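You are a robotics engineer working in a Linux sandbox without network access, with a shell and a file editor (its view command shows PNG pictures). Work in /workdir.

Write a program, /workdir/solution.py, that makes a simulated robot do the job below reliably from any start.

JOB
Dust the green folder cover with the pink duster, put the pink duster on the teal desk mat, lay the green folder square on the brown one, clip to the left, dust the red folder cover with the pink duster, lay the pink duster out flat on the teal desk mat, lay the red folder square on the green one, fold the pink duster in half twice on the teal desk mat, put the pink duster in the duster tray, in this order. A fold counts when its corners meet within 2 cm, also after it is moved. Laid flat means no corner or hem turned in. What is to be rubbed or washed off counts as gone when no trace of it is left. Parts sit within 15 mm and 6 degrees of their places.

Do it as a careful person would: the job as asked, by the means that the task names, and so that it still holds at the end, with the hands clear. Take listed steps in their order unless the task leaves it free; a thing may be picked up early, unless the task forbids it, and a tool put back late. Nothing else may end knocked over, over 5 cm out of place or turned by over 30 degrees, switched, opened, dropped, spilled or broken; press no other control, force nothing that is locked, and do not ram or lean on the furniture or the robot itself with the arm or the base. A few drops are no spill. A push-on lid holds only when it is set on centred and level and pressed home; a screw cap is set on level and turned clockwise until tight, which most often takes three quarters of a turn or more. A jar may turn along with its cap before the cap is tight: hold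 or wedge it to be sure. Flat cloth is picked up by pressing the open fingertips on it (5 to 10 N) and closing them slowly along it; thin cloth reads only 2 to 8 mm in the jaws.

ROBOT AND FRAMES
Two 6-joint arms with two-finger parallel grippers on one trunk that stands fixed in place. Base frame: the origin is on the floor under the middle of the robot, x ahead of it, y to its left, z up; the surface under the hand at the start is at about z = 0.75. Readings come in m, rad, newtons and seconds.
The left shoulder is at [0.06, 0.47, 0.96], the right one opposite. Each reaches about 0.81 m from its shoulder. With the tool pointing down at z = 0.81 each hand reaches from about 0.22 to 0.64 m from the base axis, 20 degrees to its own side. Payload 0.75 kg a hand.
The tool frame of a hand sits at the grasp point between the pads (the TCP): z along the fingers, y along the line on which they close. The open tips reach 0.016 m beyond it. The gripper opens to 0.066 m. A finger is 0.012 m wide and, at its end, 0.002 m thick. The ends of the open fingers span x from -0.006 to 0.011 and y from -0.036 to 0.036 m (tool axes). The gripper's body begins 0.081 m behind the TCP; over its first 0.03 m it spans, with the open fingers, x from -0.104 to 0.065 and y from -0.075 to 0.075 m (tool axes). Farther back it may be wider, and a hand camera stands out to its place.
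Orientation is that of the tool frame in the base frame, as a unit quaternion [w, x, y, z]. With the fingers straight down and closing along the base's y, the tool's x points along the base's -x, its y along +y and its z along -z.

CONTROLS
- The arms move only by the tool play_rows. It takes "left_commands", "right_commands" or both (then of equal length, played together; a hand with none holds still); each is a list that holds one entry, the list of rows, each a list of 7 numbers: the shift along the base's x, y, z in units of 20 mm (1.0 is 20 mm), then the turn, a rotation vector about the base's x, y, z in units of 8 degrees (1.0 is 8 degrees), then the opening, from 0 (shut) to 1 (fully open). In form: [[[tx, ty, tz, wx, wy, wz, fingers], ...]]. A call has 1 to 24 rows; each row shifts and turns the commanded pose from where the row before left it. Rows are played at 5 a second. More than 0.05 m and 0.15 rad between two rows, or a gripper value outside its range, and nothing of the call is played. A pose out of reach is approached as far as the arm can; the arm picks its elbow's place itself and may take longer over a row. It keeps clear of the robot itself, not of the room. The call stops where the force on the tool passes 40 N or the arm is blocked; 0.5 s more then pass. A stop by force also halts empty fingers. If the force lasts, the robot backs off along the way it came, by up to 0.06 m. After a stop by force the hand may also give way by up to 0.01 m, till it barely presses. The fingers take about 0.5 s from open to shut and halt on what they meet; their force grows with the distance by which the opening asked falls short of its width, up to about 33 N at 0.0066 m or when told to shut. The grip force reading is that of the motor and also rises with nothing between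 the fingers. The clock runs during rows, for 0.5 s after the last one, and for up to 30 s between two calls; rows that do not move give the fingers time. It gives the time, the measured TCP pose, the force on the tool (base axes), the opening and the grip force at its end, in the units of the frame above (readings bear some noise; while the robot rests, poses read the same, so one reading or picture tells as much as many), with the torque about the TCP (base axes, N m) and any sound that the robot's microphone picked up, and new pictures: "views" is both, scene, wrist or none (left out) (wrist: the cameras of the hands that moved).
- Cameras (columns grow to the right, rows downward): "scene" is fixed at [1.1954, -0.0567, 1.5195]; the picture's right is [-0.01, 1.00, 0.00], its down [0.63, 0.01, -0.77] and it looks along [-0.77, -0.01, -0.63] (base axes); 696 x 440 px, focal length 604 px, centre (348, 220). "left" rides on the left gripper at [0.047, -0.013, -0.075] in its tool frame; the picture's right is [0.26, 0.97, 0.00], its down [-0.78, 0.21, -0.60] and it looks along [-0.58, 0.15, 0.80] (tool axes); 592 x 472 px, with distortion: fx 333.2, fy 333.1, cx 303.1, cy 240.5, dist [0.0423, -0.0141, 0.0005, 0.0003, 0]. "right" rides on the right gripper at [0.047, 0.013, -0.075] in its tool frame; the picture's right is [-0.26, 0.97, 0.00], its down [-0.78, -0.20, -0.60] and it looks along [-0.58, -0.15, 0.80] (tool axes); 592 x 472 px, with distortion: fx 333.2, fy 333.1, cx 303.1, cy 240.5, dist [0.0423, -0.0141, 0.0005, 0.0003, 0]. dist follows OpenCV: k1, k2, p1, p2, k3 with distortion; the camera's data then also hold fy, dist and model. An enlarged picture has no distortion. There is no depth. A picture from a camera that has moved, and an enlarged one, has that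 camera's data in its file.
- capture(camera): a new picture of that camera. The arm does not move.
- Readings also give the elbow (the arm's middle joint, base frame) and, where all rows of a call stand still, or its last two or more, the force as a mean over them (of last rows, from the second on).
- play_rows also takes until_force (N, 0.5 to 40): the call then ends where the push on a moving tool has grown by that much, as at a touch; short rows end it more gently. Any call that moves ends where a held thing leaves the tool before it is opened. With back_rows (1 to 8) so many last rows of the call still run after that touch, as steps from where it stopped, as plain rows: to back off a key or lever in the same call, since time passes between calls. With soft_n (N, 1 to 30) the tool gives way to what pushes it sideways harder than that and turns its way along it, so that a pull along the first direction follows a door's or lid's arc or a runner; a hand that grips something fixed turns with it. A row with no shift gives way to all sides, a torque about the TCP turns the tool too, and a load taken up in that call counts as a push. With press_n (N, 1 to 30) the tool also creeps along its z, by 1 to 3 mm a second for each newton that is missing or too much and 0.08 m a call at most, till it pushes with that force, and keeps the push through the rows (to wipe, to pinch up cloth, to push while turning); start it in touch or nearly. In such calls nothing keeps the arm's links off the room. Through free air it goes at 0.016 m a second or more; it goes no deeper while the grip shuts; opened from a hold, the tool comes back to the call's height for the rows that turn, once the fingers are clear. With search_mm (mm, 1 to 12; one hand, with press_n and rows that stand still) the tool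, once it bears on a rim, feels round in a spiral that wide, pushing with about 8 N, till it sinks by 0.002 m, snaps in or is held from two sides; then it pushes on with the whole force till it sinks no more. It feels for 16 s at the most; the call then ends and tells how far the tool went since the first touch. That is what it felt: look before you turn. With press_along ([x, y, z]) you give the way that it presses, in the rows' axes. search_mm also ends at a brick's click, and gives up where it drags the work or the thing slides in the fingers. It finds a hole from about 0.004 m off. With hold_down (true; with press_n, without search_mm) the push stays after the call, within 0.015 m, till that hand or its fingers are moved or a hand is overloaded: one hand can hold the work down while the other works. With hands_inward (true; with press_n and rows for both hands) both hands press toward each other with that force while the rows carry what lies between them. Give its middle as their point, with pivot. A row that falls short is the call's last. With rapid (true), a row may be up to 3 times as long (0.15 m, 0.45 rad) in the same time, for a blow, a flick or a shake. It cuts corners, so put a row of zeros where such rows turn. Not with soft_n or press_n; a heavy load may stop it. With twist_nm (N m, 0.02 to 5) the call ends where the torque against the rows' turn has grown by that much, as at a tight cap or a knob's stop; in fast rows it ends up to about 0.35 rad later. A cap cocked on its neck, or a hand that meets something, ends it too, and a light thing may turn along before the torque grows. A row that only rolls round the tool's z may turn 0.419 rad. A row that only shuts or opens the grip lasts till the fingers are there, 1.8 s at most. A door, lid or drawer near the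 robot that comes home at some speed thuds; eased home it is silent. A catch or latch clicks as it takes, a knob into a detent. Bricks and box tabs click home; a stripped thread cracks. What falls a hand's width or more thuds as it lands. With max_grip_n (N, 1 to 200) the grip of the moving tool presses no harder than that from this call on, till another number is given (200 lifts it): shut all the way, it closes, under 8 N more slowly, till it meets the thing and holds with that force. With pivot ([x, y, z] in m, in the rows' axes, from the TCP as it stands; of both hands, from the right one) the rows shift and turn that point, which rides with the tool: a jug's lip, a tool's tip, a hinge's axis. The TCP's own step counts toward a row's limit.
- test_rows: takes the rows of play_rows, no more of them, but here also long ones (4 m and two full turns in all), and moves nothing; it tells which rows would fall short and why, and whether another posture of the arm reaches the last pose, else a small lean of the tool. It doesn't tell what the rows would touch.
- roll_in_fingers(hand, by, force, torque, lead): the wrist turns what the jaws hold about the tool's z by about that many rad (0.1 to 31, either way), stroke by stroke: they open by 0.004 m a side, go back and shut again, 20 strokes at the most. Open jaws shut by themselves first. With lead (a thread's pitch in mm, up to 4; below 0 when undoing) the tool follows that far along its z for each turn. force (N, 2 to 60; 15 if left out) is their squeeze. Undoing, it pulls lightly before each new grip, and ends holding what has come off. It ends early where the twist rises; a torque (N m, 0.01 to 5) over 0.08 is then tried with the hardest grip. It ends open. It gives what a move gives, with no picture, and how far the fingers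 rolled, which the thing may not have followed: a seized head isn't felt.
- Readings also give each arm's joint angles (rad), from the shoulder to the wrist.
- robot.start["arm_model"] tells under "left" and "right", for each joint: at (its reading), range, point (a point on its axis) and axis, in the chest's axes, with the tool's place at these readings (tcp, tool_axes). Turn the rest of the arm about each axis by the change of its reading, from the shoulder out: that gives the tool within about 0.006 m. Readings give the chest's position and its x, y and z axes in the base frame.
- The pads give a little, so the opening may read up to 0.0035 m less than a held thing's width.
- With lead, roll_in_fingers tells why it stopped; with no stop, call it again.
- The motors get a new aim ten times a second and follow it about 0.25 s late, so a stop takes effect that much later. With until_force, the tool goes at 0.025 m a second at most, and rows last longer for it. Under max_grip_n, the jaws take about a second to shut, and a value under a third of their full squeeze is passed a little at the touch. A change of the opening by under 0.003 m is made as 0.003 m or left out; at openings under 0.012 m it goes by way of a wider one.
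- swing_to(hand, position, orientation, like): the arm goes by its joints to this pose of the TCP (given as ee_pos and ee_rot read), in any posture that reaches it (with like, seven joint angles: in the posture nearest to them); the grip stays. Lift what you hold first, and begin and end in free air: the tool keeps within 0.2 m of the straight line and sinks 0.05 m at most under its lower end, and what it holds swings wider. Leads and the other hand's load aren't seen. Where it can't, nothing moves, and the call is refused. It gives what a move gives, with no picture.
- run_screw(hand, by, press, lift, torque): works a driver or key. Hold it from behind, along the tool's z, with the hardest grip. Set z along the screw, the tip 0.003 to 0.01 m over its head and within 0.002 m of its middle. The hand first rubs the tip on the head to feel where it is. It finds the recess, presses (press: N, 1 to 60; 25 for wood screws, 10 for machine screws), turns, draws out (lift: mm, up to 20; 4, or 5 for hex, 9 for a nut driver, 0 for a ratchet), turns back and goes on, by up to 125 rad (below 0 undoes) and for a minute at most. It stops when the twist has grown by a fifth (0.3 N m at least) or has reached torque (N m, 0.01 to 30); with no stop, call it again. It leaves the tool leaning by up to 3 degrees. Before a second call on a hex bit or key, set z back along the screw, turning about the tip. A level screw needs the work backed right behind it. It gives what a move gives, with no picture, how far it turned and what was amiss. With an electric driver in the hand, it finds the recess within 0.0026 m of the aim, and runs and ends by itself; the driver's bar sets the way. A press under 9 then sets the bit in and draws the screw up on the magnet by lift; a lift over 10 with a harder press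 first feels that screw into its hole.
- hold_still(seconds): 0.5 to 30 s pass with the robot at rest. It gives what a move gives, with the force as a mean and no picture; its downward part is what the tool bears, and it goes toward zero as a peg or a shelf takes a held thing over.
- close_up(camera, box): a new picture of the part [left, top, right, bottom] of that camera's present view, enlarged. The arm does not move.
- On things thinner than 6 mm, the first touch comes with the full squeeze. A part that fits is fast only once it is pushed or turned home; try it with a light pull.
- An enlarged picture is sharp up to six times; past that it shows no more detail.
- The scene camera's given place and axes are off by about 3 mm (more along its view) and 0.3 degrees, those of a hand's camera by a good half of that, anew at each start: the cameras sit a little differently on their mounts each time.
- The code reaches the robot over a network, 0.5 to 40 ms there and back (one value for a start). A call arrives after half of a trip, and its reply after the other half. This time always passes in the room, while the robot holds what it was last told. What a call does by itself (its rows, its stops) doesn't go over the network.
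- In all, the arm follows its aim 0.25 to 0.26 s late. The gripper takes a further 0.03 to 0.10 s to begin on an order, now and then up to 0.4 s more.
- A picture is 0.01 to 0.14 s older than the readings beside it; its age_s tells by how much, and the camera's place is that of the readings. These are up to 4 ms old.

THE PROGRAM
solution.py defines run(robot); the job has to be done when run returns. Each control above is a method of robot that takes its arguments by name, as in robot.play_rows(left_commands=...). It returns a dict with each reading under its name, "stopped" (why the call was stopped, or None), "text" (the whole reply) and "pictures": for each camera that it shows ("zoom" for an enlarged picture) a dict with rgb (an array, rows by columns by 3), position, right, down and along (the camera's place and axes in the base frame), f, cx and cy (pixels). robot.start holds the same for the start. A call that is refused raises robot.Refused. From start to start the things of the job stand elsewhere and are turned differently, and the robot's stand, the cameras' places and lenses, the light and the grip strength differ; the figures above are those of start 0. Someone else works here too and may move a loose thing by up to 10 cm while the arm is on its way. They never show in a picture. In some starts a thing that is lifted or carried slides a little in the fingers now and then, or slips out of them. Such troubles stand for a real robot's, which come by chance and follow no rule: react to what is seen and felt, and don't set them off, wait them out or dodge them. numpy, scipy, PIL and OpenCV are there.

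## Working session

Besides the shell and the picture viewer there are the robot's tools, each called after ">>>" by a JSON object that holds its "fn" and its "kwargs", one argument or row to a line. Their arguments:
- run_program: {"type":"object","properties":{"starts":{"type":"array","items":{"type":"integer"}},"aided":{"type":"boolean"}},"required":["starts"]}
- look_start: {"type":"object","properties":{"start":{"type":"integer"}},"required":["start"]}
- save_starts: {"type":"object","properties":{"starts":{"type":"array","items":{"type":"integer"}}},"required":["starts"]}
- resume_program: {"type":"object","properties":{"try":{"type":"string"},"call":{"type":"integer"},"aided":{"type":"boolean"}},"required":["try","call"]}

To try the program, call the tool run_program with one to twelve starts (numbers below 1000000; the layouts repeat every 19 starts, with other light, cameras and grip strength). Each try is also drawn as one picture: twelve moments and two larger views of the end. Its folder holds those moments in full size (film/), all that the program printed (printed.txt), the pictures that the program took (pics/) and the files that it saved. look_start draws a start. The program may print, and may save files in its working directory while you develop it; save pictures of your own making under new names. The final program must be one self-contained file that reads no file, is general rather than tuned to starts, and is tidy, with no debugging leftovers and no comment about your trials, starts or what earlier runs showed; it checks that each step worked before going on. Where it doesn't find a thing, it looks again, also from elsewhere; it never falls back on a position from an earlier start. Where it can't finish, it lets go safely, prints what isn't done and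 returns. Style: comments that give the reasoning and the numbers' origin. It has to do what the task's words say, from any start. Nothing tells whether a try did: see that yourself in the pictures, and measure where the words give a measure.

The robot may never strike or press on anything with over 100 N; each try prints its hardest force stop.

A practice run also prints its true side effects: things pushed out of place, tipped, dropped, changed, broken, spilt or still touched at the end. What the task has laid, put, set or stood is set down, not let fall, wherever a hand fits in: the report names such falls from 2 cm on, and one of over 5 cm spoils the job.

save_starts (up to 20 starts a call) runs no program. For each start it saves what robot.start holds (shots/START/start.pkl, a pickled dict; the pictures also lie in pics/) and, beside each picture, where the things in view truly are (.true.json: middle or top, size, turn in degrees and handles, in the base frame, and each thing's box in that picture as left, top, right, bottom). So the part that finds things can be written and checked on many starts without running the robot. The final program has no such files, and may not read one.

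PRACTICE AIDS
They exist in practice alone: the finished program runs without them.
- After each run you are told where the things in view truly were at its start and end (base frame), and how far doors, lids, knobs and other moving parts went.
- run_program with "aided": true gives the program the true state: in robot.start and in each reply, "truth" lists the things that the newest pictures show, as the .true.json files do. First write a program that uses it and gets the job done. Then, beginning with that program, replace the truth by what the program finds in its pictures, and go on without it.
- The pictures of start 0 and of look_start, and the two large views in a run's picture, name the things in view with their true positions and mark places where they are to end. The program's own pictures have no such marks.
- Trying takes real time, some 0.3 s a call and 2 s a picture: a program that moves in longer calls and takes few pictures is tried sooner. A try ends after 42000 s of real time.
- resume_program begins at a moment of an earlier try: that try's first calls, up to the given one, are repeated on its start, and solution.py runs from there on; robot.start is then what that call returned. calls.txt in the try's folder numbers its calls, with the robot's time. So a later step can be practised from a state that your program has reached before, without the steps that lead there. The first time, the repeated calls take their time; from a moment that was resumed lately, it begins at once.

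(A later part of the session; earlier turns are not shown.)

```bash
cd /workdir; cat dev/lib.py dev/foldsum.py; ls runs | tr '\n' ' '
```

```text
import pickle,json,glob,sys
for part in ('m_kin','m_move','m_see'): exec(open(f'/workdir/dev/{part}.py').read())
np.set_printoptions(precision=1,suppress=True,linewidth=200)
def loadpic(f):
    p=json.load(open(f[:-4]+'.json')); p['rgb']=cv2.imread(f)[...,::-1].copy(); return p
def start_truth(s):
    seen={}
    for c in ['scene','left','right']:
        for t in json.load(open(f'/workdir/shots/{s}/pics/000_{c}.true.json'))['things']:
            if 'centre' in t: seen[t['name']]=t
    return seen
def tpose(t): return Pose(*t['centre'][:2],t['foot_top_z'][1],np.radians(t['yaw']+90))
def err(p,t): return np.r_[(p.middle-t.middle)[:2]*1000,np.degrees(p.yaw-t.yaw)]
def draw(im,view,pose,shape,col=(255,255,0)):
    for u,v in view.pixels(pose.middle+shape[0]@pose.axes.T): cv2.circle(im,(int(round(u)),int(round(v))),1,col,-1)
def sheet(ims,cols,f='/workdir/tmp/a.png',k=1):
    ims=[cv2.resize(np.ascontiguousarray(i).astype('u1'),None,fx=k,fy=k,interpolation=cv2.INTER_AREA) for i in ims]
    h=max(i.shape[0] for i in ims); w=max(i.shape[1] for i in ims); W=np.zeros((h*((len(ims)+cols-1)//cols),w*cols,3),'u1')
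    for n,i in enumerate(ims): W[n//cols*h:n//cols*h+i.shape[0],n%cols*w:n%cols*w+i.shape[1]]=i if i.ndim==3 else i[...,None]
    cv2.imwrite(f,W[...,::-1])
def loadv(f):
    d=pickle.load(open(f[:-4]+'.pkl','rb')); v=View.__new__(View); v.__dict__.update(d['view']); v.rgb=np.float32(cv2.imread(f)[...,::-1]); return v,d
def jobsrc():
    src=open('/workdir/dev/m_job.py').read(); exec('\n'.join(l for l in src.split('\n') if not l.endswith('#D')),globals())
import re,glob,sys,numpy as np
# corners relative to bottom-right (c2) for each fold stage
for f in sorted(glob.glob(f'runs/{sys.argv[1]}_*/trace.txt')):
    L=open(f).read().split('### fold_twice')
    if len(L)<2: continue
    print(f[5:18]); 
    for l in L[1].split('\n'):
        m=re.match(r'## (\w+) (\[\[.*\]\])',l)
        if m and m[1] in sys.argv[2].split(','):
            o=np.array([[int(x) for x in r.split()] for r in re.findall(r'\[([-\d ]+)\]',m[2])])
            g=max(np.linalg.norm((a-b)[:2]) for a in o for b in o)
            if g>100: print(f"  {m[1]:9} L top-bot {(o[0]-o[3]).tolist()} R top-bot {(o[1]-o[2]).tolist()} c2 {o[2].tolist()} c3 {o[3].tolist()}")
            else: print(f"  {m[1]:9} c1 {(o[1]-o[2]).tolist()} c0 {(o[0]-o[2]).tolist()} c3 {(o[3]-o[2]).tolist()} gap {g:.0f}  c2 {o[2].tolist()}")
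        elif re.match(r'# off (shut|lifted) right',l) or 'Failed:' in l or 'Blocked:' in l: print('    ',l[:100])
002_start0 003_start0 004_start0 005_start0 005_start2 005_start3 005_start7 006_start0 006_start15 006_start16 006_start2 006_start3 006_start7 006_start8 007_start0 007_start1 007_start10 007_start13 007_start15 007_start2 007_start3 007_start4 007_start5 007_start6 007_start7 007_start8 008_start0 008_start10 008_start13 008_start2 008_start4 008_start6 009_start0 009_start1 009_start16 009_start2 009_start7 009_start8 010_start0 010_start1 010_start16 010_start2 010_start3 010_start5 010_start6 010_start7 010_start8 010_start9 011_start0 011_start1 011_start10 011_start13 011_start16 011_start2 011_start5 011_start9 012_start0 012_start1 012_start10 012_start11 012_start13 012_start2 012_start3 012_start6 012_start8 012_start9 015_start1017 015_start1140 015_start1141 015_start1142 015_start1143 015_start1144 015_start1145 015_start1146 015_start1149 015_start1151 015_start1153 015_start1155 016_start1900 016_start1901 016_start1902 016_start1903 016_start1904 016_start1905 016_start1906 016_start1909 016_start1910 016_start1911 016_start1913 016_start1915 
```

```bash
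cd /workdir && ls runs/016_start1904 | head -30; cat runs/016_start1904/printed.txt | head; sed -n 1,140p runs/016_start1904/trace.txt | cut -c1-190
```

```text
calls.txt
film
film.png
pics
printed.txt
solution.py
trace.txt
v001_wrist_left.pkl
v001_wrist_left.png
v002_wrist_right.pkl
v002_wrist_right.png
v003_cover_scene.pkl
v003_cover_scene.png
v004_cover_scene.pkl
v004_cover_scene.png
v005_cover_scene.pkl
v005_cover_scene.png
v006_cover_scene.pkl
v006_cover_scene.png
v007_cover_scene.pkl
v007_cover_scene.png
v008_cover_scene.pkl
v008_cover_scene.png
v009_cover_scene.pkl
v009_cover_scene.png
v010_wrist_left.pkl
v010_wrist_left.png
v011_wrist_right.pkl
v011_wrist_right.png
v012_wrist_left.pkl
park:656 t=3.8 l [162 220 1023] e=[2 0 3] ln=1 F=[4 -6 3] w=66.0 g=0  
park:656 t=3.8 r [162 -221 1027] e=[2 -1 7] ln=1 F=[2 5 2] w=66.0 g=0  
## find from_scene teal [425 -188 754] -0.3 1.0
### dust ('green' 0.813)
## find from_scene green [384 151 813] -1.7 0.98
## find from_scene teal [425 -188 754] -0.3 1.0
# bias [-5 -3 0]
## scene [[296 -40 758] [295 -332 757] [564 -330 757] [564 -52 757]] 0.98 0.778 
# err scene [-2 -1] [-7 -3] [-2 -5] [-3 0]
hover:811 t=7.7 l [293 -65 869] e=[-3 0 1] ln=8 F=[2 -3 3] w=66.0 g=0  
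hover:811 t=7.7 r [287 -319 877] e=[-3 0 10] ln=7 F=[-1 2 3] w=66.0 g=0  
# moved? teal [0 0 0] 1.0
# cal left 83 [-9 0 1] [-1.9  1.7  0.6]
# cal right 112 [-1 -5 1] [-2.4  0.3 -0.4]
## wrist [[296 -40 758] [295 -332 757] [564 -330 757] [564 -52 757]] 0.98 0.778 
# err wrist [1 1] [0 1]
pinch:817 t=9.2 l [295 -63 807] e=[-4 0 -1] ln=8 F=[2 -4 2] w=31.5 g=0  
pinch:817 t=9.2 r [294 -316 818] e=[-3 -1 10] ln=7 F=[0 2 3] w=32.0 g=0  
# off low left [-4 0 49] w 31.5
# off low right [-3 -1 60] w 32.0
pinch:819 t=10.5 l [300 -63 782] e=[-2 0 1] ln=9 F=[2 -3 3] w=31.5 g=0  
pinch:819 t=10.5 r [298 -316 780] e=[-2 -3 11] ln=9 F=[1 0 3] w=32.0 g=0  
pinch:820 t=11.6 l [300 -61 762] e=[-1 2 3] ln=9 F=[1 -4 7] w=31.5 g=0  
pinch:820 t=11.6 r [299 -316 760] e=[0 -3 10] ln=9 F=[2 0 3] w=32.0 g=0  
# off down left [1 2 4] w 31.5
# off down right [2 -1 3] w 32.0
pinch:823 t=15.0 l [298 -66 764] e=[-3 -3 5] ln=10 F=[0 -3 9] w=4.6 g=27  
pinch:823 t=15.0 r [301 -313 763] e=[2 0 13] ln=10 F=[-1 -1 10] w=2.5 g=26  
# off shut left [-1 -3 7] w 4.6
# off shut right [4 2 5] w 2.5
## shut [[303 -45 761] [303 -326 769] [558 -333 757] [564 -52 757]] 0.96 0.778 
pinch:828 t=16.9 l [302 -59 789] e=[-7 7 -20] ln=8 F=[-1 0 -6] w=2.3 g=33  
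pinch:828 t=16.9 r [305 -315 806] e=[-8 -3 -1] ln=8 F=[0 2 -7] w=2.5 g=26  
# off lifted left [4 4 31] w 2.3
# off lifted right [7 0 49] w 2.5
hold_aside:952 t=18.2 l [306 -61 887] e=[-4 5 -22] ln=10 F=[-1 0 -5] w=2.3 g=33  
hold_aside:952 t=18.2 r [306 -315 904] e=[-7 -3 -4] ln=8 F=[0 2 -5] w=2.5 g=26  
hold_aside:953 t=21.6 l [182 125 1163] e=[2 -6 0] ln=7 F=[4 -11 7] w=2.3 g=33  
hold_aside:953 t=21.6 r [182 -128 1162] e=[2 3 -1] ln=7 F=[4 9 6] w=2.5 g=26  
## find from_scene green [384 151 813] -1.7 0.97
dust:993 t=25.1 l [407 183 839] e=[-8 3 1] ln=2 F=[-7 6 1] w=2.3 g=33  
dust:993 t=25.1 r [307 -9 909] e=[-6 -3 1] ln=34 F=[-2 1 3] w=2.5 g=26  
# moved? green [0 0 0] 0.69
wipe:969 t=26.3 l [425 173 823] e=[-10 -7 12] ln=2 F=[-11 5 14] w=2.5 g=33  
wipe:969 t=26.3 r [321 -10 876] e=[-8 -6 -5] ln=33 F=[-6 -5 2] w=2.5 g=26  
wipe:979 t=29.3 l [232 232 826] e=[0 0 3] ln=2 F=[6 -5 0] w=2.3 g=33  
wipe:979 t=29.3 r [239 22 881] e=[-1 -4 -12] ln=33 F=[3 10 -2] w=2.5 g=26  
wipe:979 t=31.8 l [531 189 823] e=[-8 -8 5] ln=2 F=[-13 5 8] w=2.3 g=33  
wipe:979 t=31.8 r [409 19 882] e=[-7 -6 -6] ln=33 F=[-7 -8 0] w=2.5 g=26  
wipe:979 t=34.4 l [232 180 825] e=[1 0 1] ln=1 F=[6 -6 0] w=2.3 g=33  
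wipe:979 t=34.4 r [238 -29 886] e=[-2 -4 -8] ln=33 F=[4 9 -2] w=2.5 g=26  
wipe:979 t=36.9 l [530 142 822] e=[-8 -3 4] ln=2 F=[-15 9 4] w=2.3 g=33  
wipe:979 t=36.9 r [400 -27 884] e=[-8 -5 -5] ln=33 F=[-6 -6 1] w=2.5 g=26  
wipe:979 t=39.5 l [234 129 824] e=[4 2 0] ln=1 F=[5 -7 -2] w=2.3 g=33  
wipe:979 t=39.5 r [241 -82 890] e=[1 -5 -4] ln=33 F=[4 6 -3] w=2.5 g=26  
wipe:979 t=42.1 l [528 88 822] e=[-9 -4 4] ln=7 F=[-14 10 4] w=2.3 g=33  
wipe:979 t=42.1 r [392 -74 883] e=[-8 -4 -5] ln=33 F=[-6 -5 2] w=2.5 g=26  
wipe:979 t=44.6 l [230 76 823] e=[3 1 0] ln=1 F=[5 -8 0] w=2.3 g=34  
wipe:979 t=44.6 r [239 -132 893] e=[-1 -4 -1] ln=33 F=[4 6 -2] w=2.5 g=26  
wipe:979 t=48.4 l [230 81 822] e=[2 7 4] ln=1 F=[-2 10 8] w=2.3 g=33  
wipe:979 t=48.4 r [235 -129 886] e=[-5 -1 -2] ln=33 F=[2 7 0] w=2.5 g=26  
wipe:979 t=53.7 l [530 100 821] e=[-7 -5 4] ln=5 F=[-11 6 6] w=2.3 g=33  
wipe:979 t=53.7 r [396 -64 884] e=[-6 -6 -3] ln=33 F=[-6 -6 1] w=2.5 g=26  
wipe:979 t=54.6 l [541 75 821] e=[6 9 4] ln=11 F=[1 2 6] w=2.3 g=33  
wipe:979 t=54.6 r [390 -95 878] e=[-5 -2 -9] ln=33 F=[7 7 -3] w=2.5 g=26  
wipe:979 t=59.0 l [535 210 820] e=[-5 -14 0] ln=2 F=[11 -8 5] w=2.3 g=33  
wipe:979 t=59.0 r [416 42 883] e=[-4 -7 -7] ln=33 F=[-6 -9 1] w=2.5 g=26  
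wipe:979 t=64.0 l [231 231 825] e=[-2 -2 2] ln=2 F=[4 -6 -2] w=2.3 g=33  
wipe:979 t=64.0 r [239 18 889] e=[-1 -9 -3] ln=33 F=[-2 -8 2] w=2.5 g=25  
wipe:979 t=68.3 l [228 80 822] e=[1 6 4] ln=1 F=[-3 10 4] w=2.3 g=32  
wipe:979 t=68.3 r [237 -130 885] e=[-3 -2 -3] ln=33 F=[2 6 -2] w=2.5 g=26  
hold_aside:952 t=69.6 l [227 82 907] e=[-1 7 -11] ln=2 F=[0 1 -5] w=2.3 g=33  
hold_aside:952 t=69.6 r [235 -133 979] e=[-5 -5 -9] ln=33 F=[1 1 -5] w=2.5 g=26  
hold_aside:953 t=72.8 l [181 125 1163] e=[1 -6 0] ln=7 F=[2 -11 9] w=2.3 g=34  
hold_aside:953 t=72.8 r [181 -127 1163] e=[1 4 0] ln=7 F=[3 9 6] w=2.5 g=26  
## find from_scene green [385 151 813] -1.6 0.97
## wiped green[387 151 806]-2/0 red f[388 179 792]-3/0
# dust drop med 0.136 min 0.001 max 0.232 grey 0.308
# dust res med -0.0 min -0.097 max 0.148 grey 0.308
#    out [(0 2 55 154) (0 3 34 200) (1 0 18 130) (1 2 40 98) (3 1 30 101) (4 1 21 140) (5 4 36 115) (5 5 33 109) (6 3 41 99) (6 4 61 91) (6 5 19 156) (7 3 58 98) (7 4 125 32) (7 5 29 112)]
dust:993 t=76.3 l [409 182 837] e=[-7 2 -1] ln=2 F=[-8 5 1] w=2.3 g=33  
dust:993 t=76.3 r [308 -7 909] e=[-5 -1 1] ln=34 F=[0 0 2] w=2.5 g=26  
# moved? green [0 0 0] 0.7
wipe:969 t=77.6 l [427 176 820] e=[-8 -3 9] ln=2 F=[-10 6 11] w=2.3 g=32  
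wipe:969 t=77.6 r [323 -6 882] e=[-6 -2 1] ln=34 F=[-1 0 2] w=2.5 g=26  
wipe:979 t=80.5 l [234 233 822] e=[1 1 2] ln=2 F=[6 -5 -2] w=2.3 g=33  
wipe:979 t=80.5 r [237 24 880] e=[-3 -3 -10] ln=33 F=[2 8 -2] w=2.5 g=26  
wipe:979 t=83.1 l [530 193 820] e=[-10 -4 5] ln=2 F=[-13 6 5] w=2.3 g=33  
wipe:979 t=83.1 r [411 22 879] e=[-5 -3 -6] ln=33 F=[-6 -8 1] w=2.5 g=25  
wipe:979 t=85.6 l [231 179 822] e=[0 0 2] ln=2 F=[4 -7 -2] w=2.3 g=33  
wipe:979 t=85.6 r [240 -28 884] e=[0 -3 -7] ln=33 F=[3 8 -3] w=2.5 g=26  
wipe:979 t=88.2 l [531 141 820] e=[-7 -4 5] ln=2 F=[-16 9 6] w=2.3 g=33  
wipe:979 t=88.2 r [402 -27 881] e=[-6 -4 -4] ln=34 F=[-6 -6 1] w=2.5 g=25  
wipe:979 t=90.7 l [232 127 822] e=[2 0 1] ln=1 F=[6 -8 1] w=2.3 g=34  
wipe:979 t=90.7 r [240 -79 887] e=[0 -2 -5] ln=33 F=[3 7 -3] w=2.5 g=26  
wipe:979 t=93.2 l [527 86 821] e=[-10 -6 5] ln=7 F=[-15 10 6] w=2.3 g=33  
wipe:979 t=93.2 r [393 -73 882] e=[-7 -4 -4] ln=34 F=[-7 -5 1] w=2.5 g=26  
wipe:979 t=95.8 l [232 74 822] e=[4 0 1] ln=1 F=[5 -8 2] w=2.3 g=33  
wipe:979 t=95.8 r [239 -131 889] e=[-1 -3 -2] ln=34 F=[5 5 -3] w=2.5 g=25  
wipe:979 t=99.5 l [230 82 821] e=[2 8 5] ln=2 F=[-3 9 7] w=2.3 g=33  
wipe:979 t=99.5 r [235 -130 884] e=[-5 -1 -3] ln=34 F=[2 8 -1] w=2.5 g=26  
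wipe:979 t=105.0 l [530 96 820] e=[-8 -10 4] ln=5 F=[4 -6 7] w=2.3 g=33  
wipe:979 t=105.0 r [396 -62 881] e=[-6 -4 -5] ln=34 F=[-5 -7 1] w=2.5 g=26  
wipe:979 t=105.9 l [542 73 821] e=[5 7 5] ln=11 F=[-3 5 6] w=2.3 g=33  
wipe:979 t=105.9 r [390 -94 876] e=[-5 -1 -10] ln=33 F=[5 7 -2] w=2.5 g=26  
wipe:979 t=110.3 l [536 209 819] e=[-5 -14 0] ln=2 F=[10 -8 6] w=2.3 g=33  
wipe:979 t=110.3 r [416 43 881] e=[-4 -6 -8] ln=33 F=[-7 -9 0] w=2.5 g=26  
wipe:979 t=115.2 l [231 231 822] e=[-1 -1 1] ln=2 F=[4 -6 -3] w=2.3 g=33  
wipe:979 t=115.2 r [240 18 886] e=[0 -8 -5] ln=34 F=[-2 -7 2] w=2.5 g=26  
wipe:979 t=119.6 l [231 80 821] e=[3 6 5] ln=1 F=[-2 10 7] w=2.3 g=33  
wipe:979 t=119.6 r [237 -128 882] e=[-3 0 -5] ln=34 F=[2 7 -2] w=2.5 g=26  
hold_aside:952 t=120.9 l [228 79 904] e=[0 5 -13] ln=3 F=[0 1 -4] w=2.3 g=33  
hold_aside:952 t=120.9 r [236 -133 975] e=[-4 -5 -11] ln=33 F=[0 1 -6] w=2.5 g=26  
hold_aside:953 t=124.0 l [182 123 1161] e=[2 -7 -2] ln=7 F=[4 -11 8] w=2.3 g=33  
hold_aside:953 t=124.0 r [182 -125 1161] e=[2 6 -2] ln=7 F=[3 9 6] w=2.5 g=26  
## find from_scene green [385 151 813] -1.5 0.98
## wiped green[387 151 806]-1/0 red f[388 179 792]-2/0
# dust drop med -0.0 min -0.011 max 0.015 grey 0.308
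# dust res med -0.001 min -0.104 max 0.145 grey 0.308
#    out [(0 2 51 1) (0 3 32 0) (1 0 16 0) (1 2 38 0) (1 3 15 -3) (3 1 31 -2) (4 1 20 0) (5 4 37 -1) (5 5 33 0) (6 3 45 -5) (6 4 62 -1) (6 5 18 0) (7 3 62 -4) (7 4 127 -2)]
dust:993 t=127.6 l [408 182 837] e=[-8 2 -1] ln=2 F=[-9 6 1] w=2.3 g=33  
dust:993 t=127.6 r [310 -8 907] e=[-4 -1 -1] ln=34 F=[-2 -2 3] w=2.5 g=26  
# moved? green [0 0 0] 0.69
wipe:969 t=128.8 l [428 176 819] e=[-8 -3 8] ln=2 F=[-11 6 12] w=2.3 g=33  
wipe:969 t=128.8 r [323 -7 877] e=[-7 -3 -4] ln=34 F=[-4 -4 2] w=2.5 g=26  
wipe:979 t=131.8 l [234 233 821] e=[1 1 2] ln=2 F=[4 -4 0] w=2.3 g=33  
wipe:979 t=131.8 r [240 23 877] e=[0 -3 -12] ln=33 F=[3 8 -3] w=2.5 g=26  
wipe:979 t=134.3 l [531 192 819] e=[-9 -6 5] ln=2 F=[-13 6 7] w=2.3 g=33  
wipe:979 t=134.3 r [412 20 877] e=[-5 -5 -7] ln=33 F=[-7 -8 0] w=2.5 g=26  
wipe:979 t=136.9 l [234 179 821] e=[2 0 2] ln=2 F=[6 -8 -2] w=2.3 g=33  
wipe:979 t=136.9 r [240 -30 881] e=[0 -3 -9] ln=33 F=[3 8 -2] w=2.5 g=26  
wipe:979 t=139.4 l [532 139 819] e=[-7 -6 5] ln=2 F=[-16 8 6] w=2.3 g=33  
wipe:979 t=139.4 r [402 -27 879] e=[-7 -5 -6] ln=34 F=[-6 -6 1] w=2.5 g=25  
wipe:979 t=142.0 l [234 127 821] e=[4 1 1] ln=2 F=[4 -7 0] w=2.3 g=33  
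wipe:979 t=142.0 r [240 -80 885] e=[0 -3 -6] ln=33 F=[4 6 -3] w=2.5 g=26  
wipe:979 t=144.7 l [531 87 820] e=[-6 -5 5] ln=7 F=[-16 11 7] w=2.3 g=33  
wipe:979 t=144.7 r [392 -73 879] e=[-8 -4 -6] ln=34 F=[-7 -5 2] w=2.5 g=26  
wipe:979 t=147.3 l [234 74 821] e=[5 1 1] ln=1 F=[5 -8 1] w=2.3 g=32  
wipe:979 t=147.3 r [238 -132 888] e=[-2 -3 -2] ln=34 F=[4 6 -2] w=2.5 g=26  
wipe:979 t=151.0 l [231 80 820] e=[2 6 5] ln=1 F=[-3 10 8] w=2.3 g=33  
```

```bash
cd /workdir && cat runs/016_*/trace.txt | grep -i -E "reach|stop|block|left the|heard|sound" | sed -E 's/^[^ ]+ t=[0-9.]+ . \[[^]]*\] e=\[[^]]*\] ln=[0-9]+ F=\[[^]]*\] w=[-0-9.]+ g=[-0-9]+ +//' | sed -E 's/[0-9]+(\.[0-9]+)?/N/g' | sort | uniq -c | sort -rn | head -30 | cut -c1-260; head -c 1500 runs/016_start1904/calls.txt
```

```text
     35 right hand out of reach approached as far as the arm can: row N (row N: the arm can't take that pose from thi
     19 right hand out of reach approached as far as the arm can: row N (row N: joint N at its end (N is at the shoul
     16 qN=N right hand out of reach approached as far as the arm can: row N (row N: joint N at its end (N is at the shoul
      6     raise Blocked(stop)
      4 right hand out of reach approached as far as the arm can: row N (row N: the arm is stretched; short by N 
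      4 left hand out of reach approached as far as the arm can: row N (row N: the arm would meet the robot's body; s
      3 stopped in row N (right hand): the force on the tool passed its limit at N N (the reading
      3 <run_path>.Blocked: stopped in row N (right hand): the force on the tool passed its limit at N N (the readings are from after the stop); the commanded pose is now the measured one
      2 stopped in row N (right hand): the held thing left the tool; the commanded pose is now the
      2 stopped in row N (right hand): the force on the tool passed its limit at N N (the readinright hand out of reach approached as far as the arm can: row N (row N: the arm would meet the other arm; sho
      2 stopped in row N (right hand): the arm was blocked (hand on the other arm); the commanded right hand out of reach approached as far as the arm can: row N (row N: the arm would meet the robot's body; 
      2 stopped in row N (left hand): the held thing left the tool; the commanded pose is now the 
      2 stopped in row N (left hand): the force on the tool passed its limit at N N (the readings
      2 right hand out of reach approached as far as the arm can: row N (row N: the arm would meet the robot's body; 
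      2 right hand out of reach approached as far as the arm can: row N (row N: the arm can't take that pose from t
      2 left hand out of reach approached as far as the arm can: row N (row N: the arm would meet the other arm; shor
      2 heard: thud thud thud
      1 qN=N heard: thud
      1 <run_path>.Blocked: stopped in row N (right hand): the force on the tool passed its limit at N N (the readings are from after the stop) (hand on the other arm); the commanded pose is now the measured one
      1 <run_path>.Blocked: stopped in row N (right hand): the arm was blocked (hand on the other arm); the commanded pose is now the measured one
      1 <run_path>.Blocked: stopped in row N (left hand): the force on the tool passed its limit at N N (the readings are from after the stop); the commanded pose is now the measured one
1 3.8 s play_rows
2 3.8 s capture
3 4.1 s close_up
4 4.2 s close_up
5 4.2 s capture
6 4.5 s close_up
7 4.6 s close_up
8 4.7 s close_up
9 4.8 s close_up
10 7.7 s play_rows
11 7.8 s close_up
12 8.0 s close_up
13 9.2 s play_rows
14 10.5 s play_rows
15 11.6 s play_rows
16 15.0 s play_rows
17 15.0 s close_up
18 16.9 s play_rows
19 18.2 s play_rows
20 21.6 s play_rows
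21 21.6 s close_up
22 21.7 s close_up
23 25.1 s play_rows
24 25.1 s close_up
25 26.3 s play_rows
26 29.3 s play_rows
27 31.8 s play_rows
28 34.4 s play_rows
29 36.9 s play_rows
30 39.5 s play_rows
31 42.1 s play_rows
32 44.6 s play_rows
33 48.4 s play_rows
34 53.7 s play_rows
35 54.6 s play_rows
36 59.0 s play_rows
37 64.0 s play_rows
38 68.3 s play_rows
39 69.6 s play_rows
40 72.8 s play_rows
41 72.8 s close_up
42 72.9 s close_up
43 73.0 s close_up
44 76.3 s play_rows
45 76.4 s close_up
46 77.6 s play_rows
47 80.5 s play_rows
48 83.1 s play_rows
49 85.6 s play_rows
50 88.2 s play_rows
51 90.7 s play_rows
52 93.2 s play_rows
53 95.8 s play_rows
54 99.5 s play_rows
55 105.0 s play_rows
56 105.9 s play_rows
57 110.3 s play_rows
58 115.2 s play_rows
59 119.6 s play_rows
60 120.9 s play_rows
61 124.0 s play_rows
62 124.1 s close_up
63 124.2 s close_up
64 124.2 s close_up
65 127.6 s play_rows
66 127.6 s close_up
67 128.8 s play_rows
68 131.8 s play_rows
69 134.3 s play_rows
70 136.9 s play_rows
71 139.4 s play_rows
72 142.0 s play_rows
73 144.7 s play_rows
74 147.3 s play_rows
75 151.0 s play_rows
76 156.4 s play_rows
77 1
```

```bash
cd /workdir && for d in runs/016_*; do grep -E "reach|stopped in|heard" $d/trace.txt | grep -v Blocked | awk -v d=${d##*start} '{print d, $0}' | sed -E 's/out of reach approached as far as the arm can/OOR/' | cut -c1-215 | awk '{k=$1 $2; if (c[k]++<2) print}'; done | head -50; grep -l -r "out of reach" runs/00*/ runs/01[0-2]*/ --include=*.txt | head -3
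```

```text
1901 slide_out:1208 t=1188.8 l [364 448 1004] e=[0 0 0] ln=1 F=[-6 0 -4] w=65.5 g=0  right hand OOR: row 15 (row 15: the arm can't take that pose from t
1901 slide_out:1208 t=1188.8 r [289 102 898] e=[0 0 0] ln=50 F=[-2 -5 5] w=65.5 g=0  right hand OOR: row 15 (row 15: the arm can't take that pose from t
1901 slide_out:1212 t=1193.6 r [292 110 894] e=[0 0 0] ln=51 F=[-2 -6 6] w=65.5 g=0  right hand OOR: row 1 (row 1: the arm can't take that pose from thi
1901 slide_out:1212 t=1194.3 r [293 111 892] e=[0 0 0] ln=51 F=[-3 -7 6] w=65.5 g=0  right hand OOR: row 1 (row 1: the arm can't take that pose from thi
1901 park:656 t=1218.9 l [248 263 1014] e=[0 0 0] ln=1 F=[5 -5 3] w=65.5 g=0  right hand OOR: row 8 (row 8: the arm can't take that pose from thi
1901 park:656 t=1218.9 r [237 -43 1006] e=[0 0 0] ln=56 F=[3 7 -2] w=65.5 g=0  right hand OOR: row 8 (row 8: the arm can't take that pose from thi
1901 pick:1236 t=1237.2 r [344 175 812] e=[0 0 0] ln=60 F=[5 12 -7] w=18.5 g=0 q4=3.1 right hand OOR: row 7 (row 7: joint 4 at its end (1 is at the shoul
1901 pick:1236 t=1238.0 r [345 183 844] e=[0 0 0] ln=64 F=[5 11 -6] w=15.5 g=1 q4=3.1 right hand OOR: row 1 (row 1: joint 4 at its end (1 is at the shoul
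1901 step:623 t=1246.7 r [315 128 892] e=[-2 11 18] ln=71 F=[5 9 -5] w=65.5 g=0 q4=3.1 heard: thud
1902 wipe:979 t=390.0 l [595 359 808] e=[0 0 0] ln=2 F=[-15 0 10] w=2.3 g=33  right hand OOR: row 7 (row 7: the arm is stretched; short by 0.004 
1902 wipe:979 t=390.0 r [482 192 856] e=[0 0 0] ln=68 F=[1 -8 8] w=2.3 g=33  right hand OOR: row 7 (row 7: the arm is stretched; short by 0.004 
1902 hover:811 t=405.6 l [192 231 864] e=[0 0 0] ln=9 F=[0 -1 0] w=65.9 g=0  stopped in row 10 (right hand): the force on the tool passed its limit at 40 N (the readinright hand OOR: row 9 (row 9: the arm would meet
1902 hover:811 t=405.6 r [206 146 953] e=[0 0 0] ln=21 F=[4 16 6] w=65.9 g=0  stopped in row 10 (right hand): the force on the tool passed its limit at 40 N (the readinright hand OOR: row 9 (row 9: the arm would mee
1902 park:656 t=409.0 l [190 238 868] e=[0 0 0] ln=10 F=[-1 2 -8] w=65.9 g=0  left hand OOR: row 1 (row 1: the arm would meet the other arm; shor
1902 park:656 t=409.0 r [205 146 954] e=[0 0 0] ln=21 F=[3 10 6] w=65.9 g=0  left hand OOR: row 1 (row 1: the arm would meet the other arm; shor
1902 pick:1229 t=448.6 r [453 187 799] e=[0 0 0] ln=71 F=[-7 -19 16] w=60.1 g=0 q4=2.7 right hand OOR: row 2 (row 2: joint 2 at its end (1 is at the shoul
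1902 pick:1229 t=449.4 r [453 187 799] e=[0 0 0] ln=71 F=[-1 -8 13] w=60.1 g=0 q4=2.7 right hand OOR: row 1 (row 1: joint 2 at its end (1 is at the shoul
1902 pick:1236 t=450.9 r [452 188 799] e=[0 0 0] ln=71 F=[-4 -15 15] w=33.1 g=0 q4=2.7 right hand OOR: row 3 (row 3: joint 2 at its end (1 is at the shoul
1902 pick:1236 t=452.1 r [452 188 799] e=[0 0 0] ln=71 F=[-3 -12 12] w=28.9 g=0 q4=2.7 right hand OOR: row 1 (row 1: joint 2 at its end (1 is at the shoul
1902 push:1179 t=483.4 r [306 -516 815] e=[0 0 0] ln=1 F=[-2 1 8] w=65.9 g=0  stopped in row 3 (right hand): the force on the tool passed its limit at 49 N (the reading
1903 pinch:820 t=785.6 l [243 27 758] e=[0 0 0] ln=9 F=[-8 33 8] w=36.2 g=0  right hand OOR: row 3 (row 3: the arm would meet the robot's body; 
1903 pinch:820 t=785.6 r [245 -209 763] e=[0 0 0] ln=9 F=[4 -17 7] w=36.2 g=0  right hand OOR: row 3 (row 3: the arm would meet the robot's body; 
1903 let_go:836 t=793.0 l [231 12 775] e=[0 0 0] ln=9 F=[-2 4 -1] w=35.7 g=0  stopped in row 5 (right hand): the arm was blocked (hand on the other arm); the commanded right hand OOR: row 4 (row 4: the arm would mee
1903 let_go:836 t=793.0 r [235 -204 779] e=[0 0 0] ln=11 F=[-2 -1 -1] w=35.5 g=0  stopped in row 5 (right hand): the arm was blocked (hand on the other arm); the commanded right hand OOR: row 4 (row 4: the arm would
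1904 pinch:823 t=588.6 l [302 -58 763] e=[0 0 0] ln=9 F=[0 -2 9] w=8.7 g=4  stopped in row 7 (right hand): the held thing left the tool; the commanded pose is now the
1904 pinch:823 t=588.6 r [298 -316 760] e=[0 0 0] ln=9 F=[-1 -1 9] w=6.2 g=5  stopped in row 7 (right hand): the held thing left the tool; the commanded pose is now the
1909 put:1264 t=317.0 r [416 -676 788] e=[0 0 0] ln=56 F=[-3 4 1] w=50.4 g=0  right hand OOR: row 1 (row 1: the arm can't take that pose from thi
1909 put:1264 t=318.0 r [416 -677 787] e=[0 0 0] ln=56 F=[-1 0 1] w=50.6 g=0  stopped in row 3 (right hand): the force on the tool passed its limit at 48 N (the reading
1910 pinch:823 t=687.8 l [319 -121 761] e=[0 0 0] ln=18 F=[-4 10 8] w=7.4 g=7  stopped in row 7 (left hand): the held thing left the tool; the commanded pose is now the 
1910 pinch:823 t=687.8 r [325 -376 758] e=[0 0 0] ln=9 F=[-1 -1 10] w=10.2 g=11  stopped in row 7 (left hand): the held thing left the tool; the commanded pose is now the 
1911 put:1264 t=317.1 r [481 -568 792] e=[0 0 0] ln=56 F=[-3 3 4] w=56.5 g=0  stopped in row 3 (right hand): the force on the tool passed its limit at 46 N (the reading
1913 wipe:979 t=413.9 l [648 356 803] e=[0 0 0] ln=6 F=[-17 1 8] w=2.4 g=33  right hand OOR: row 8 (row 8: joint 2 at its end (1 is at the shoul
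1913 wipe:979 t=413.9 r [511 189 853] e=[0 0 0] ln=73 F=[-4 -2 8] w=2.5 g=28  right hand OOR: row 8 (row 8: joint 2 at its end (1 is at the shoul
runs/005_start2/printed.txt
runs/005_start3/printed.txt
runs/005_start7/printed.txt
```

```bash
cd /workdir && grep -h "out of reach" runs/005_start2/printed.txt | head -3 | cut -c1-700; grep -n -B3 -A8 "slide_out:1208" runs/016_start1901/trace.txt | cut -c1-200 | sed -n 1,60p | tail -28; grep -n -B8 -A12 "put:1264" runs/016_start1911/trace.txt | cut -c1-200 | head -30
```

```text
run:210 rt=311 t=21.3 l tip=[431  39 917] e=[0 0 0] lean=5 F=[-11  13  -3] w=4.8 g=28 left hand out of reach, approached as far as the arm can: row 12 (row 12: the arm would meet the other arm; sh
404-push:1182 t=604.2 l [437 419 852] e=[6 -2 2] ln=2 F=[9 -2 -2] w=65.9 g=0  
405-push:1183 t=605.3 l [431 421 832] e=[6 -2 10] ln=1 F=[3 0 1] w=65.9 g=0  
406-push:1184 t=606.4 l [431 415 814] e=[5 1 12] ln=0 F=[-1 0 3] w=65.9 g=0  
407-push:1187 t=607.3 l [428 404 807] e=[0 3 9] ln=1 F=[-8 2 1] w=65.9 g=0  
--
851-park:656 t=1184.6 r [170 -220 1022] e=[10 0 2] ln=2 F=[3 4 2] w=65.5 g=0  
852-### stack ('red' 0.799 'green' 0.792)
853-## find from_scene red [379 291 799] -12.3 0.89
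854:slide_out:1208 t=1188.8 l [364 448 1004] e=[0 0 0] ln=1 F=[-6 0 -4] w=65.5 g=0  right hand out of reach approached as far as the arm can: row 15 (row 15: the arm can't take that pose from t
855:slide_out:1208 t=1188.8 r [289 102 898] e=[0 0 0] ln=50 F=[-2 -5 5] w=65.5 g=0  right hand out of reach approached as far as the arm can: row 15 (row 15: the arm can't take that pose from t
856:slide_out:1208 t=1189.8 l [368 450 1000] e=[0 0 0] ln=0 F=[8 0 2] w=65.5 g=0  right hand out of reach approached as far as the arm can: row 1 (row 1: the arm can't take that pose from thi
857:slide_out:1208 t=1189.8 r [290 106 897] e=[0 0 0] ln=51 F=[-1 -4 5] w=65.5 g=0  right hand out of reach approached as far as the arm can: row 1 (row 1: the arm can't take that pose from thi
858:slide_out:1208 t=1190.5 l [362 449 999] e=[0 0 0] ln=0 F=[8 1 3] w=65.5 g=0  right hand out of reach approached as far as the arm can: row 1 (row 1: the arm can't take that pose from thi
859:slide_out:1208 t=1190.5 r [291 107 897] e=[0 0 0] ln=51 F=[-1 -6 5] w=65.5 g=0  right hand out of reach approached as far as the arm can: row 1 (row 1: the arm can't take that pose from thi
860:slide_out:1208 t=1191.2 l [361 449 999] e=[0 0 0] ln=0 F=[5 0 1] w=65.5 g=0  right hand out of reach approached as far as the arm can: row 1 (row 1: the arm can't take that pose from thi
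861:slide_out:1208 t=1191.2 r [291 108 896] e=[0 0 0] ln=51 F=[-2 -7 6] w=65.5 g=0  right hand out of reach approached as far as the arm can: row 1 (row 1: the arm can't take that pose from thi
862:slide_out:1208 t=1191.9 l [361 448 999] e=[0 0 0] ln=0 F=[5 0 -2] w=65.5 g=0  right hand out of reach approached as far as the arm can: row 1 (row 1: the arm can't take that pose from thi
863:slide_out:1208 t=1191.9 r [291 108 896] e=[0 0 0] ln=51 F=[-2 -6 5] w=65.5 g=0  right hand out of reach approached as far as the arm can: row 1 (row 1: the arm can't take that pose from thi
864:slide_out:1208 t=1192.9 l [360 448 999] e=[0 0 0] ln=0 F=[-2 0 -3] w=65.5 g=0  right hand out of reach approached as far as the arm can: row 1 (row 1: the arm can't take that pose from thi
865:slide_out:1208 t=1192.9 r [291 109 896] e=[0 0 0] ln=51 F=[-2 -6 5] w=65.5 g=0  right hand out of reach approached as far as the arm can: row 1 (row 1: the arm can't take that pose from thi
866-# moved? red [0 0 0] 0.89
867-slide_out:1212 t=1193.6 r [292 110 894] e=[0 0 0] ln=51 F=[-2 -6 6] w=65.5 g=0  right hand out of reach approached as far as the arm can: row 1 (row 1: the arm can't take that pose from thi
868-slide_out:1212 t=1194.3 r [293 111 892] e=[0 0 0] ln=51 F=[-3 -7 6] w=65.5 g=0  right hand out of reach approached as far as the arm can: row 1 (row 1: the arm can't take that pose from thi
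869-slide_out:1212 t=1195.1 r [293 113 890] e=[0 0 0] ln=51 F=[-1 -7 6] w=65.5 g=0  right hand out of reach approached as far as the arm can: row 1 (row 1: the arm can't take that pose from thi
870-slide_out:1212 t=1196.0 r [293 114 889] e=[0 0 0] ln=51 F=[-3 -7 4] w=65.5 g=0  right hand out of reach approached as far as the arm can: row 1 (row 1: the arm can't take that pose from thi
871-slide_out:1212 t=1196.7 r [292 115 888] e=[0 0 0] ln=51 F=[-2 -7 6] w=65.5 g=0  right hand out of reach approached as far as the arm can: row 1 (row 1: the arm can't take that pose from thi
872-slide_out:1212 t=1197.3 r [293 116 887] e=[0 0 0] ln=51 F=[-2 -6 5] w=65.5 g=0  right hand out of reach approached as far as the arm can: row 1 (row 1: the arm can't take that pose from thi
873-slide_out:1212 t=1200.4 r [307 175 794] e=[4 -4 -2] ln=55 F=[-4 -8 5] w=65.5 g=0  
227-pick:1241 t=304.2 r [510 110 914] e=[-8 3 -29] ln=69 F=[11 11 -8] w=14.0 g=22  
228-put:1247 t=309.4 r [477 -551 945] e=[-2 3 2] ln=71 F=[-7 6 -2] w=14.5 g=21  
229-## carried green[469 -470 865]5/31 brown[479 -428 771]0/0 grey [480 -426 757]0/0
230-put:1249 t=310.9 r [479 -557 901] e=[-3 0 7] ln=71 F=[-6 2 4] w=15.2 g=22  
231-put:1251 t=312.6 r [480 -557 860] e=[-2 -3 8] ln=71 F=[0 -4 2] w=16.0 g=22  
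232-put:1257 t=314.9 r [480 -568 791] e=[-3 0 23] ln=59 F=[-4 -3 20] w=47.0 g=8  
233-put:1262 t=315.9 r [481 -572 787] e=[-2 -5 30] ln=56 F=[-6 -6 28] w=43.5 g=0  
234-## lowered green[474 -474 814]2/21 brown[479 -428 771]0/0 grey [480 -426 757]0/0
235:put:1264 t=317.1 r [481 -568 792] e=[0 0 0] ln=56 F=[-3 3 4] w=56.5 g=0  stopped in row 3 (right hand): the force on the tool passed its limit at 46 N (the reading
236-Traceback (most recent call last):
237-  File "solution.py" line 618 in step
238-    try: return f(*a) or True
239-                ~^^^^
240-  File "solution.py" line 1318 in stack
241-    self.put(to_right(self.stack_top.moved(0 0 z=FOLDER_THICKNESS) OVERHANG))
242-    ~~~~~~~~^^^^^^^^^^^^^^^^^^^^^^^^^^^^^^^^^^^^^^^^^^^^^^^^^^^^^^^^^^^^^^^^^^^^
243-  File "solution.py" line 1264 in put
244-    play(hand.path().to(grip=snug + 0.020 rows=2).by(-0.05 * place.left step=0.012).by(0.10 * Z - 0.01 * place.left))
245-    ~~~~^^^^^^^^^^^^^^^^^^^^^^^^^^^^^^^^^^^^^^^^^^^^^^^^^^^^^^^^^^^^^^^^^^^^^^^^^^^^^^^^^^^^^^^^^^^^^^^^^^^^^^^^^^^^^^^
246-  File "solution.py" line 225 in play
247-    raise Blocked(stop)
```

```bash
cd /workdir && grep -n -B6 -A16 "held thing left" runs/016_start1904/trace.txt | cut -c1-150 | head -34; grep -n -B4 -A12 "held thing left" runs/016_start1910/trace.txt | cut -c1-150 | head -24; grep -h "swing" runs/*/trace.txt runs/*/printed.txt | head -5 | cut -c1-200; grep -l swing_to dev/*.py runs/*/solution.py | head -3
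```

```text
464-pinch:819 t=584.4 l [311 -53 780] e=[8 5 0] ln=9 F=[2 -2 2] w=33.8 g=0  
465-pinch:819 t=584.4 r [299 -314 778] e=[-3 5 7] ln=9 F=[1 1 4] w=32.0 g=0  
466-pinch:820 t=586.1 l [304 -56 762] e=[7 4 1] ln=9 F=[4 -8 8] w=30.8 g=0  
467-pinch:820 t=586.1 r [300 -317 761] e=[0 1 7] ln=9 F=[2 0 3] w=32.0 g=0  
468-# off down left [-1 0 4] w 30.8
469-# off down right [2 -3 3] w 32.0
470:pinch:823 t=588.6 l [302 -58 763] e=[0 0 0] ln=9 F=[0 -2 9] w=8.7 g=4  stopped in row 7 (right hand): the held thing left the tool; the commanded 
471:pinch:823 t=588.6 r [298 -316 760] e=[0 0 0] ln=9 F=[-1 -1 9] w=6.2 g=5  stopped in row 7 (right hand): the held thing left the tool; the commande
472-pinch:823 t=589.9 l [308 -61 764] e=[10 0 4] ln=11 F=[4 -8 8] w=2.3 g=34  
473-pinch:823 t=589.9 r [300 -315 759] e=[-1 3 5] ln=11 F=[-6 0 16] w=2.3 g=33  
474-# off shut left [2 -5 7] w 2.3
475-# off shut right [2 -2 1] w 2.3
476-## shut [[313 -40 764] [301 -323 769] [553 -333 757] [564 -38 762]] 0.98 0.769 
477-pinch:828 t=591.3 l [315 -61 792] e=[-5 0 -18] ln=10 F=[-1 0 -5] w=2.3 g=33  
478-pinch:828 t=591.3 r [306 -315 808] e=[-5 1 4] ln=10 F=[-1 2 -6] w=2.3 g=33  
479-# off lifted left [9 -5 34] w 2.3
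480-# off lifted right [9 -1 50] w 2.3
481-hold_aside:952 t=592.6 l [318 -65 889] e=[-2 -3 -21] ln=11 F=[-1 0 -5] w=2.3 g=33  
482-hold_aside:952 t=592.6 r [308 -315 904] e=[-4 0 1] ln=10 F=[0 1 -4] w=2.3 g=33  
483-hold_aside:953 t=596.0 l [188 119 1163] e=[8 -12 0] ln=9 F=[3 -10 7] w=2.3 g=33  
484-hold_aside:953 t=596.0 r [183 -123 1165] e=[3 7 2] ln=9 F=[3 10 7] w=2.3 g=33  
485-## find from_scene red [387 178 799] -1.9 0.95
486-dust:993 t=599.5 l [413 206 825] e=[-5 -1 1] ln=1 F=[-9 5 0] w=2.3 g=33  
487-dust:993 t=599.5 r [315 18 895] e=[-4 -2 1] ln=34 F=[-2 -2 2] w=2.3 g=33  
579-pinch:820 t=685.0 l [319 -115 761] e=[0 5 1] ln=17 F=[-7 16 6] w=35.8 g=0  
580-pinch:820 t=685.0 r [327 -377 761] e=[0 -1 4] ln=9 F=[2 -1 3] w=35.5 g=0  
581-# off down left [-2 3 3] w 35.8
582-# off down right [1 0 3] w 35.5
583:pinch:823 t=687.8 l [319 -121 761] e=[0 0 0] ln=18 F=[-4 10 8] w=7.4 g=7  stopped in row 7 (left hand): the held thing left the tool; the commande
584:pinch:823 t=687.8 r [325 -376 758] e=[0 0 0] ln=9 F=[-1 -1 10] w=10.2 g=11  stopped in row 7 (left hand): the held thing left the tool; the comman
585-pinch:823 t=689.4 l [324 -124 764] e=[5 -4 4] ln=19 F=[0 1 6] w=2.6 g=33  
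586-pinch:823 t=689.4 r [330 -374 761] e=[3 2 4] ln=11 F=[-3 1 10] w=2.6 g=33  
587-# off shut left [3 -6 7] w 2.6
588-# off shut right [4 3 3] w 2.6
589-## shut [[316 -109 761] [322 -388 768] [575 -393 757] [566 -95 759]] 0.99 0.768 
590-pinch:828 t=690.8 l [334 -125 803] e=[-1 -2 -6] ln=18 F=[-8 17 1] w=2.6 g=33  
591-pinch:828 t=690.8 r [337 -374 809] e=[-5 -1 3] ln=10 F=[-1 2 -5] w=2.6 g=33  
592-# off lifted left [13 -7 45] w 2.6
593-# off lifted right [11 3 51] w 2.6
594-first_fold:1040 t=691.9 l [334 -126 883] e=[-1 -2 -26] ln=21 F=[0 -1 -5] w=2.6 g=33  
595-first_fold:1040 t=691.9 r [342 -372 904] e=[-1 1 -2] ln=10 F=[1 0 -5] w=2.6 g=32  
596-first_fold:1041 t=693.9 l [288 -99 1049] e=[2 -9 -15] ln=25 F=[4 -10 1] w=2.6 g=33  
```

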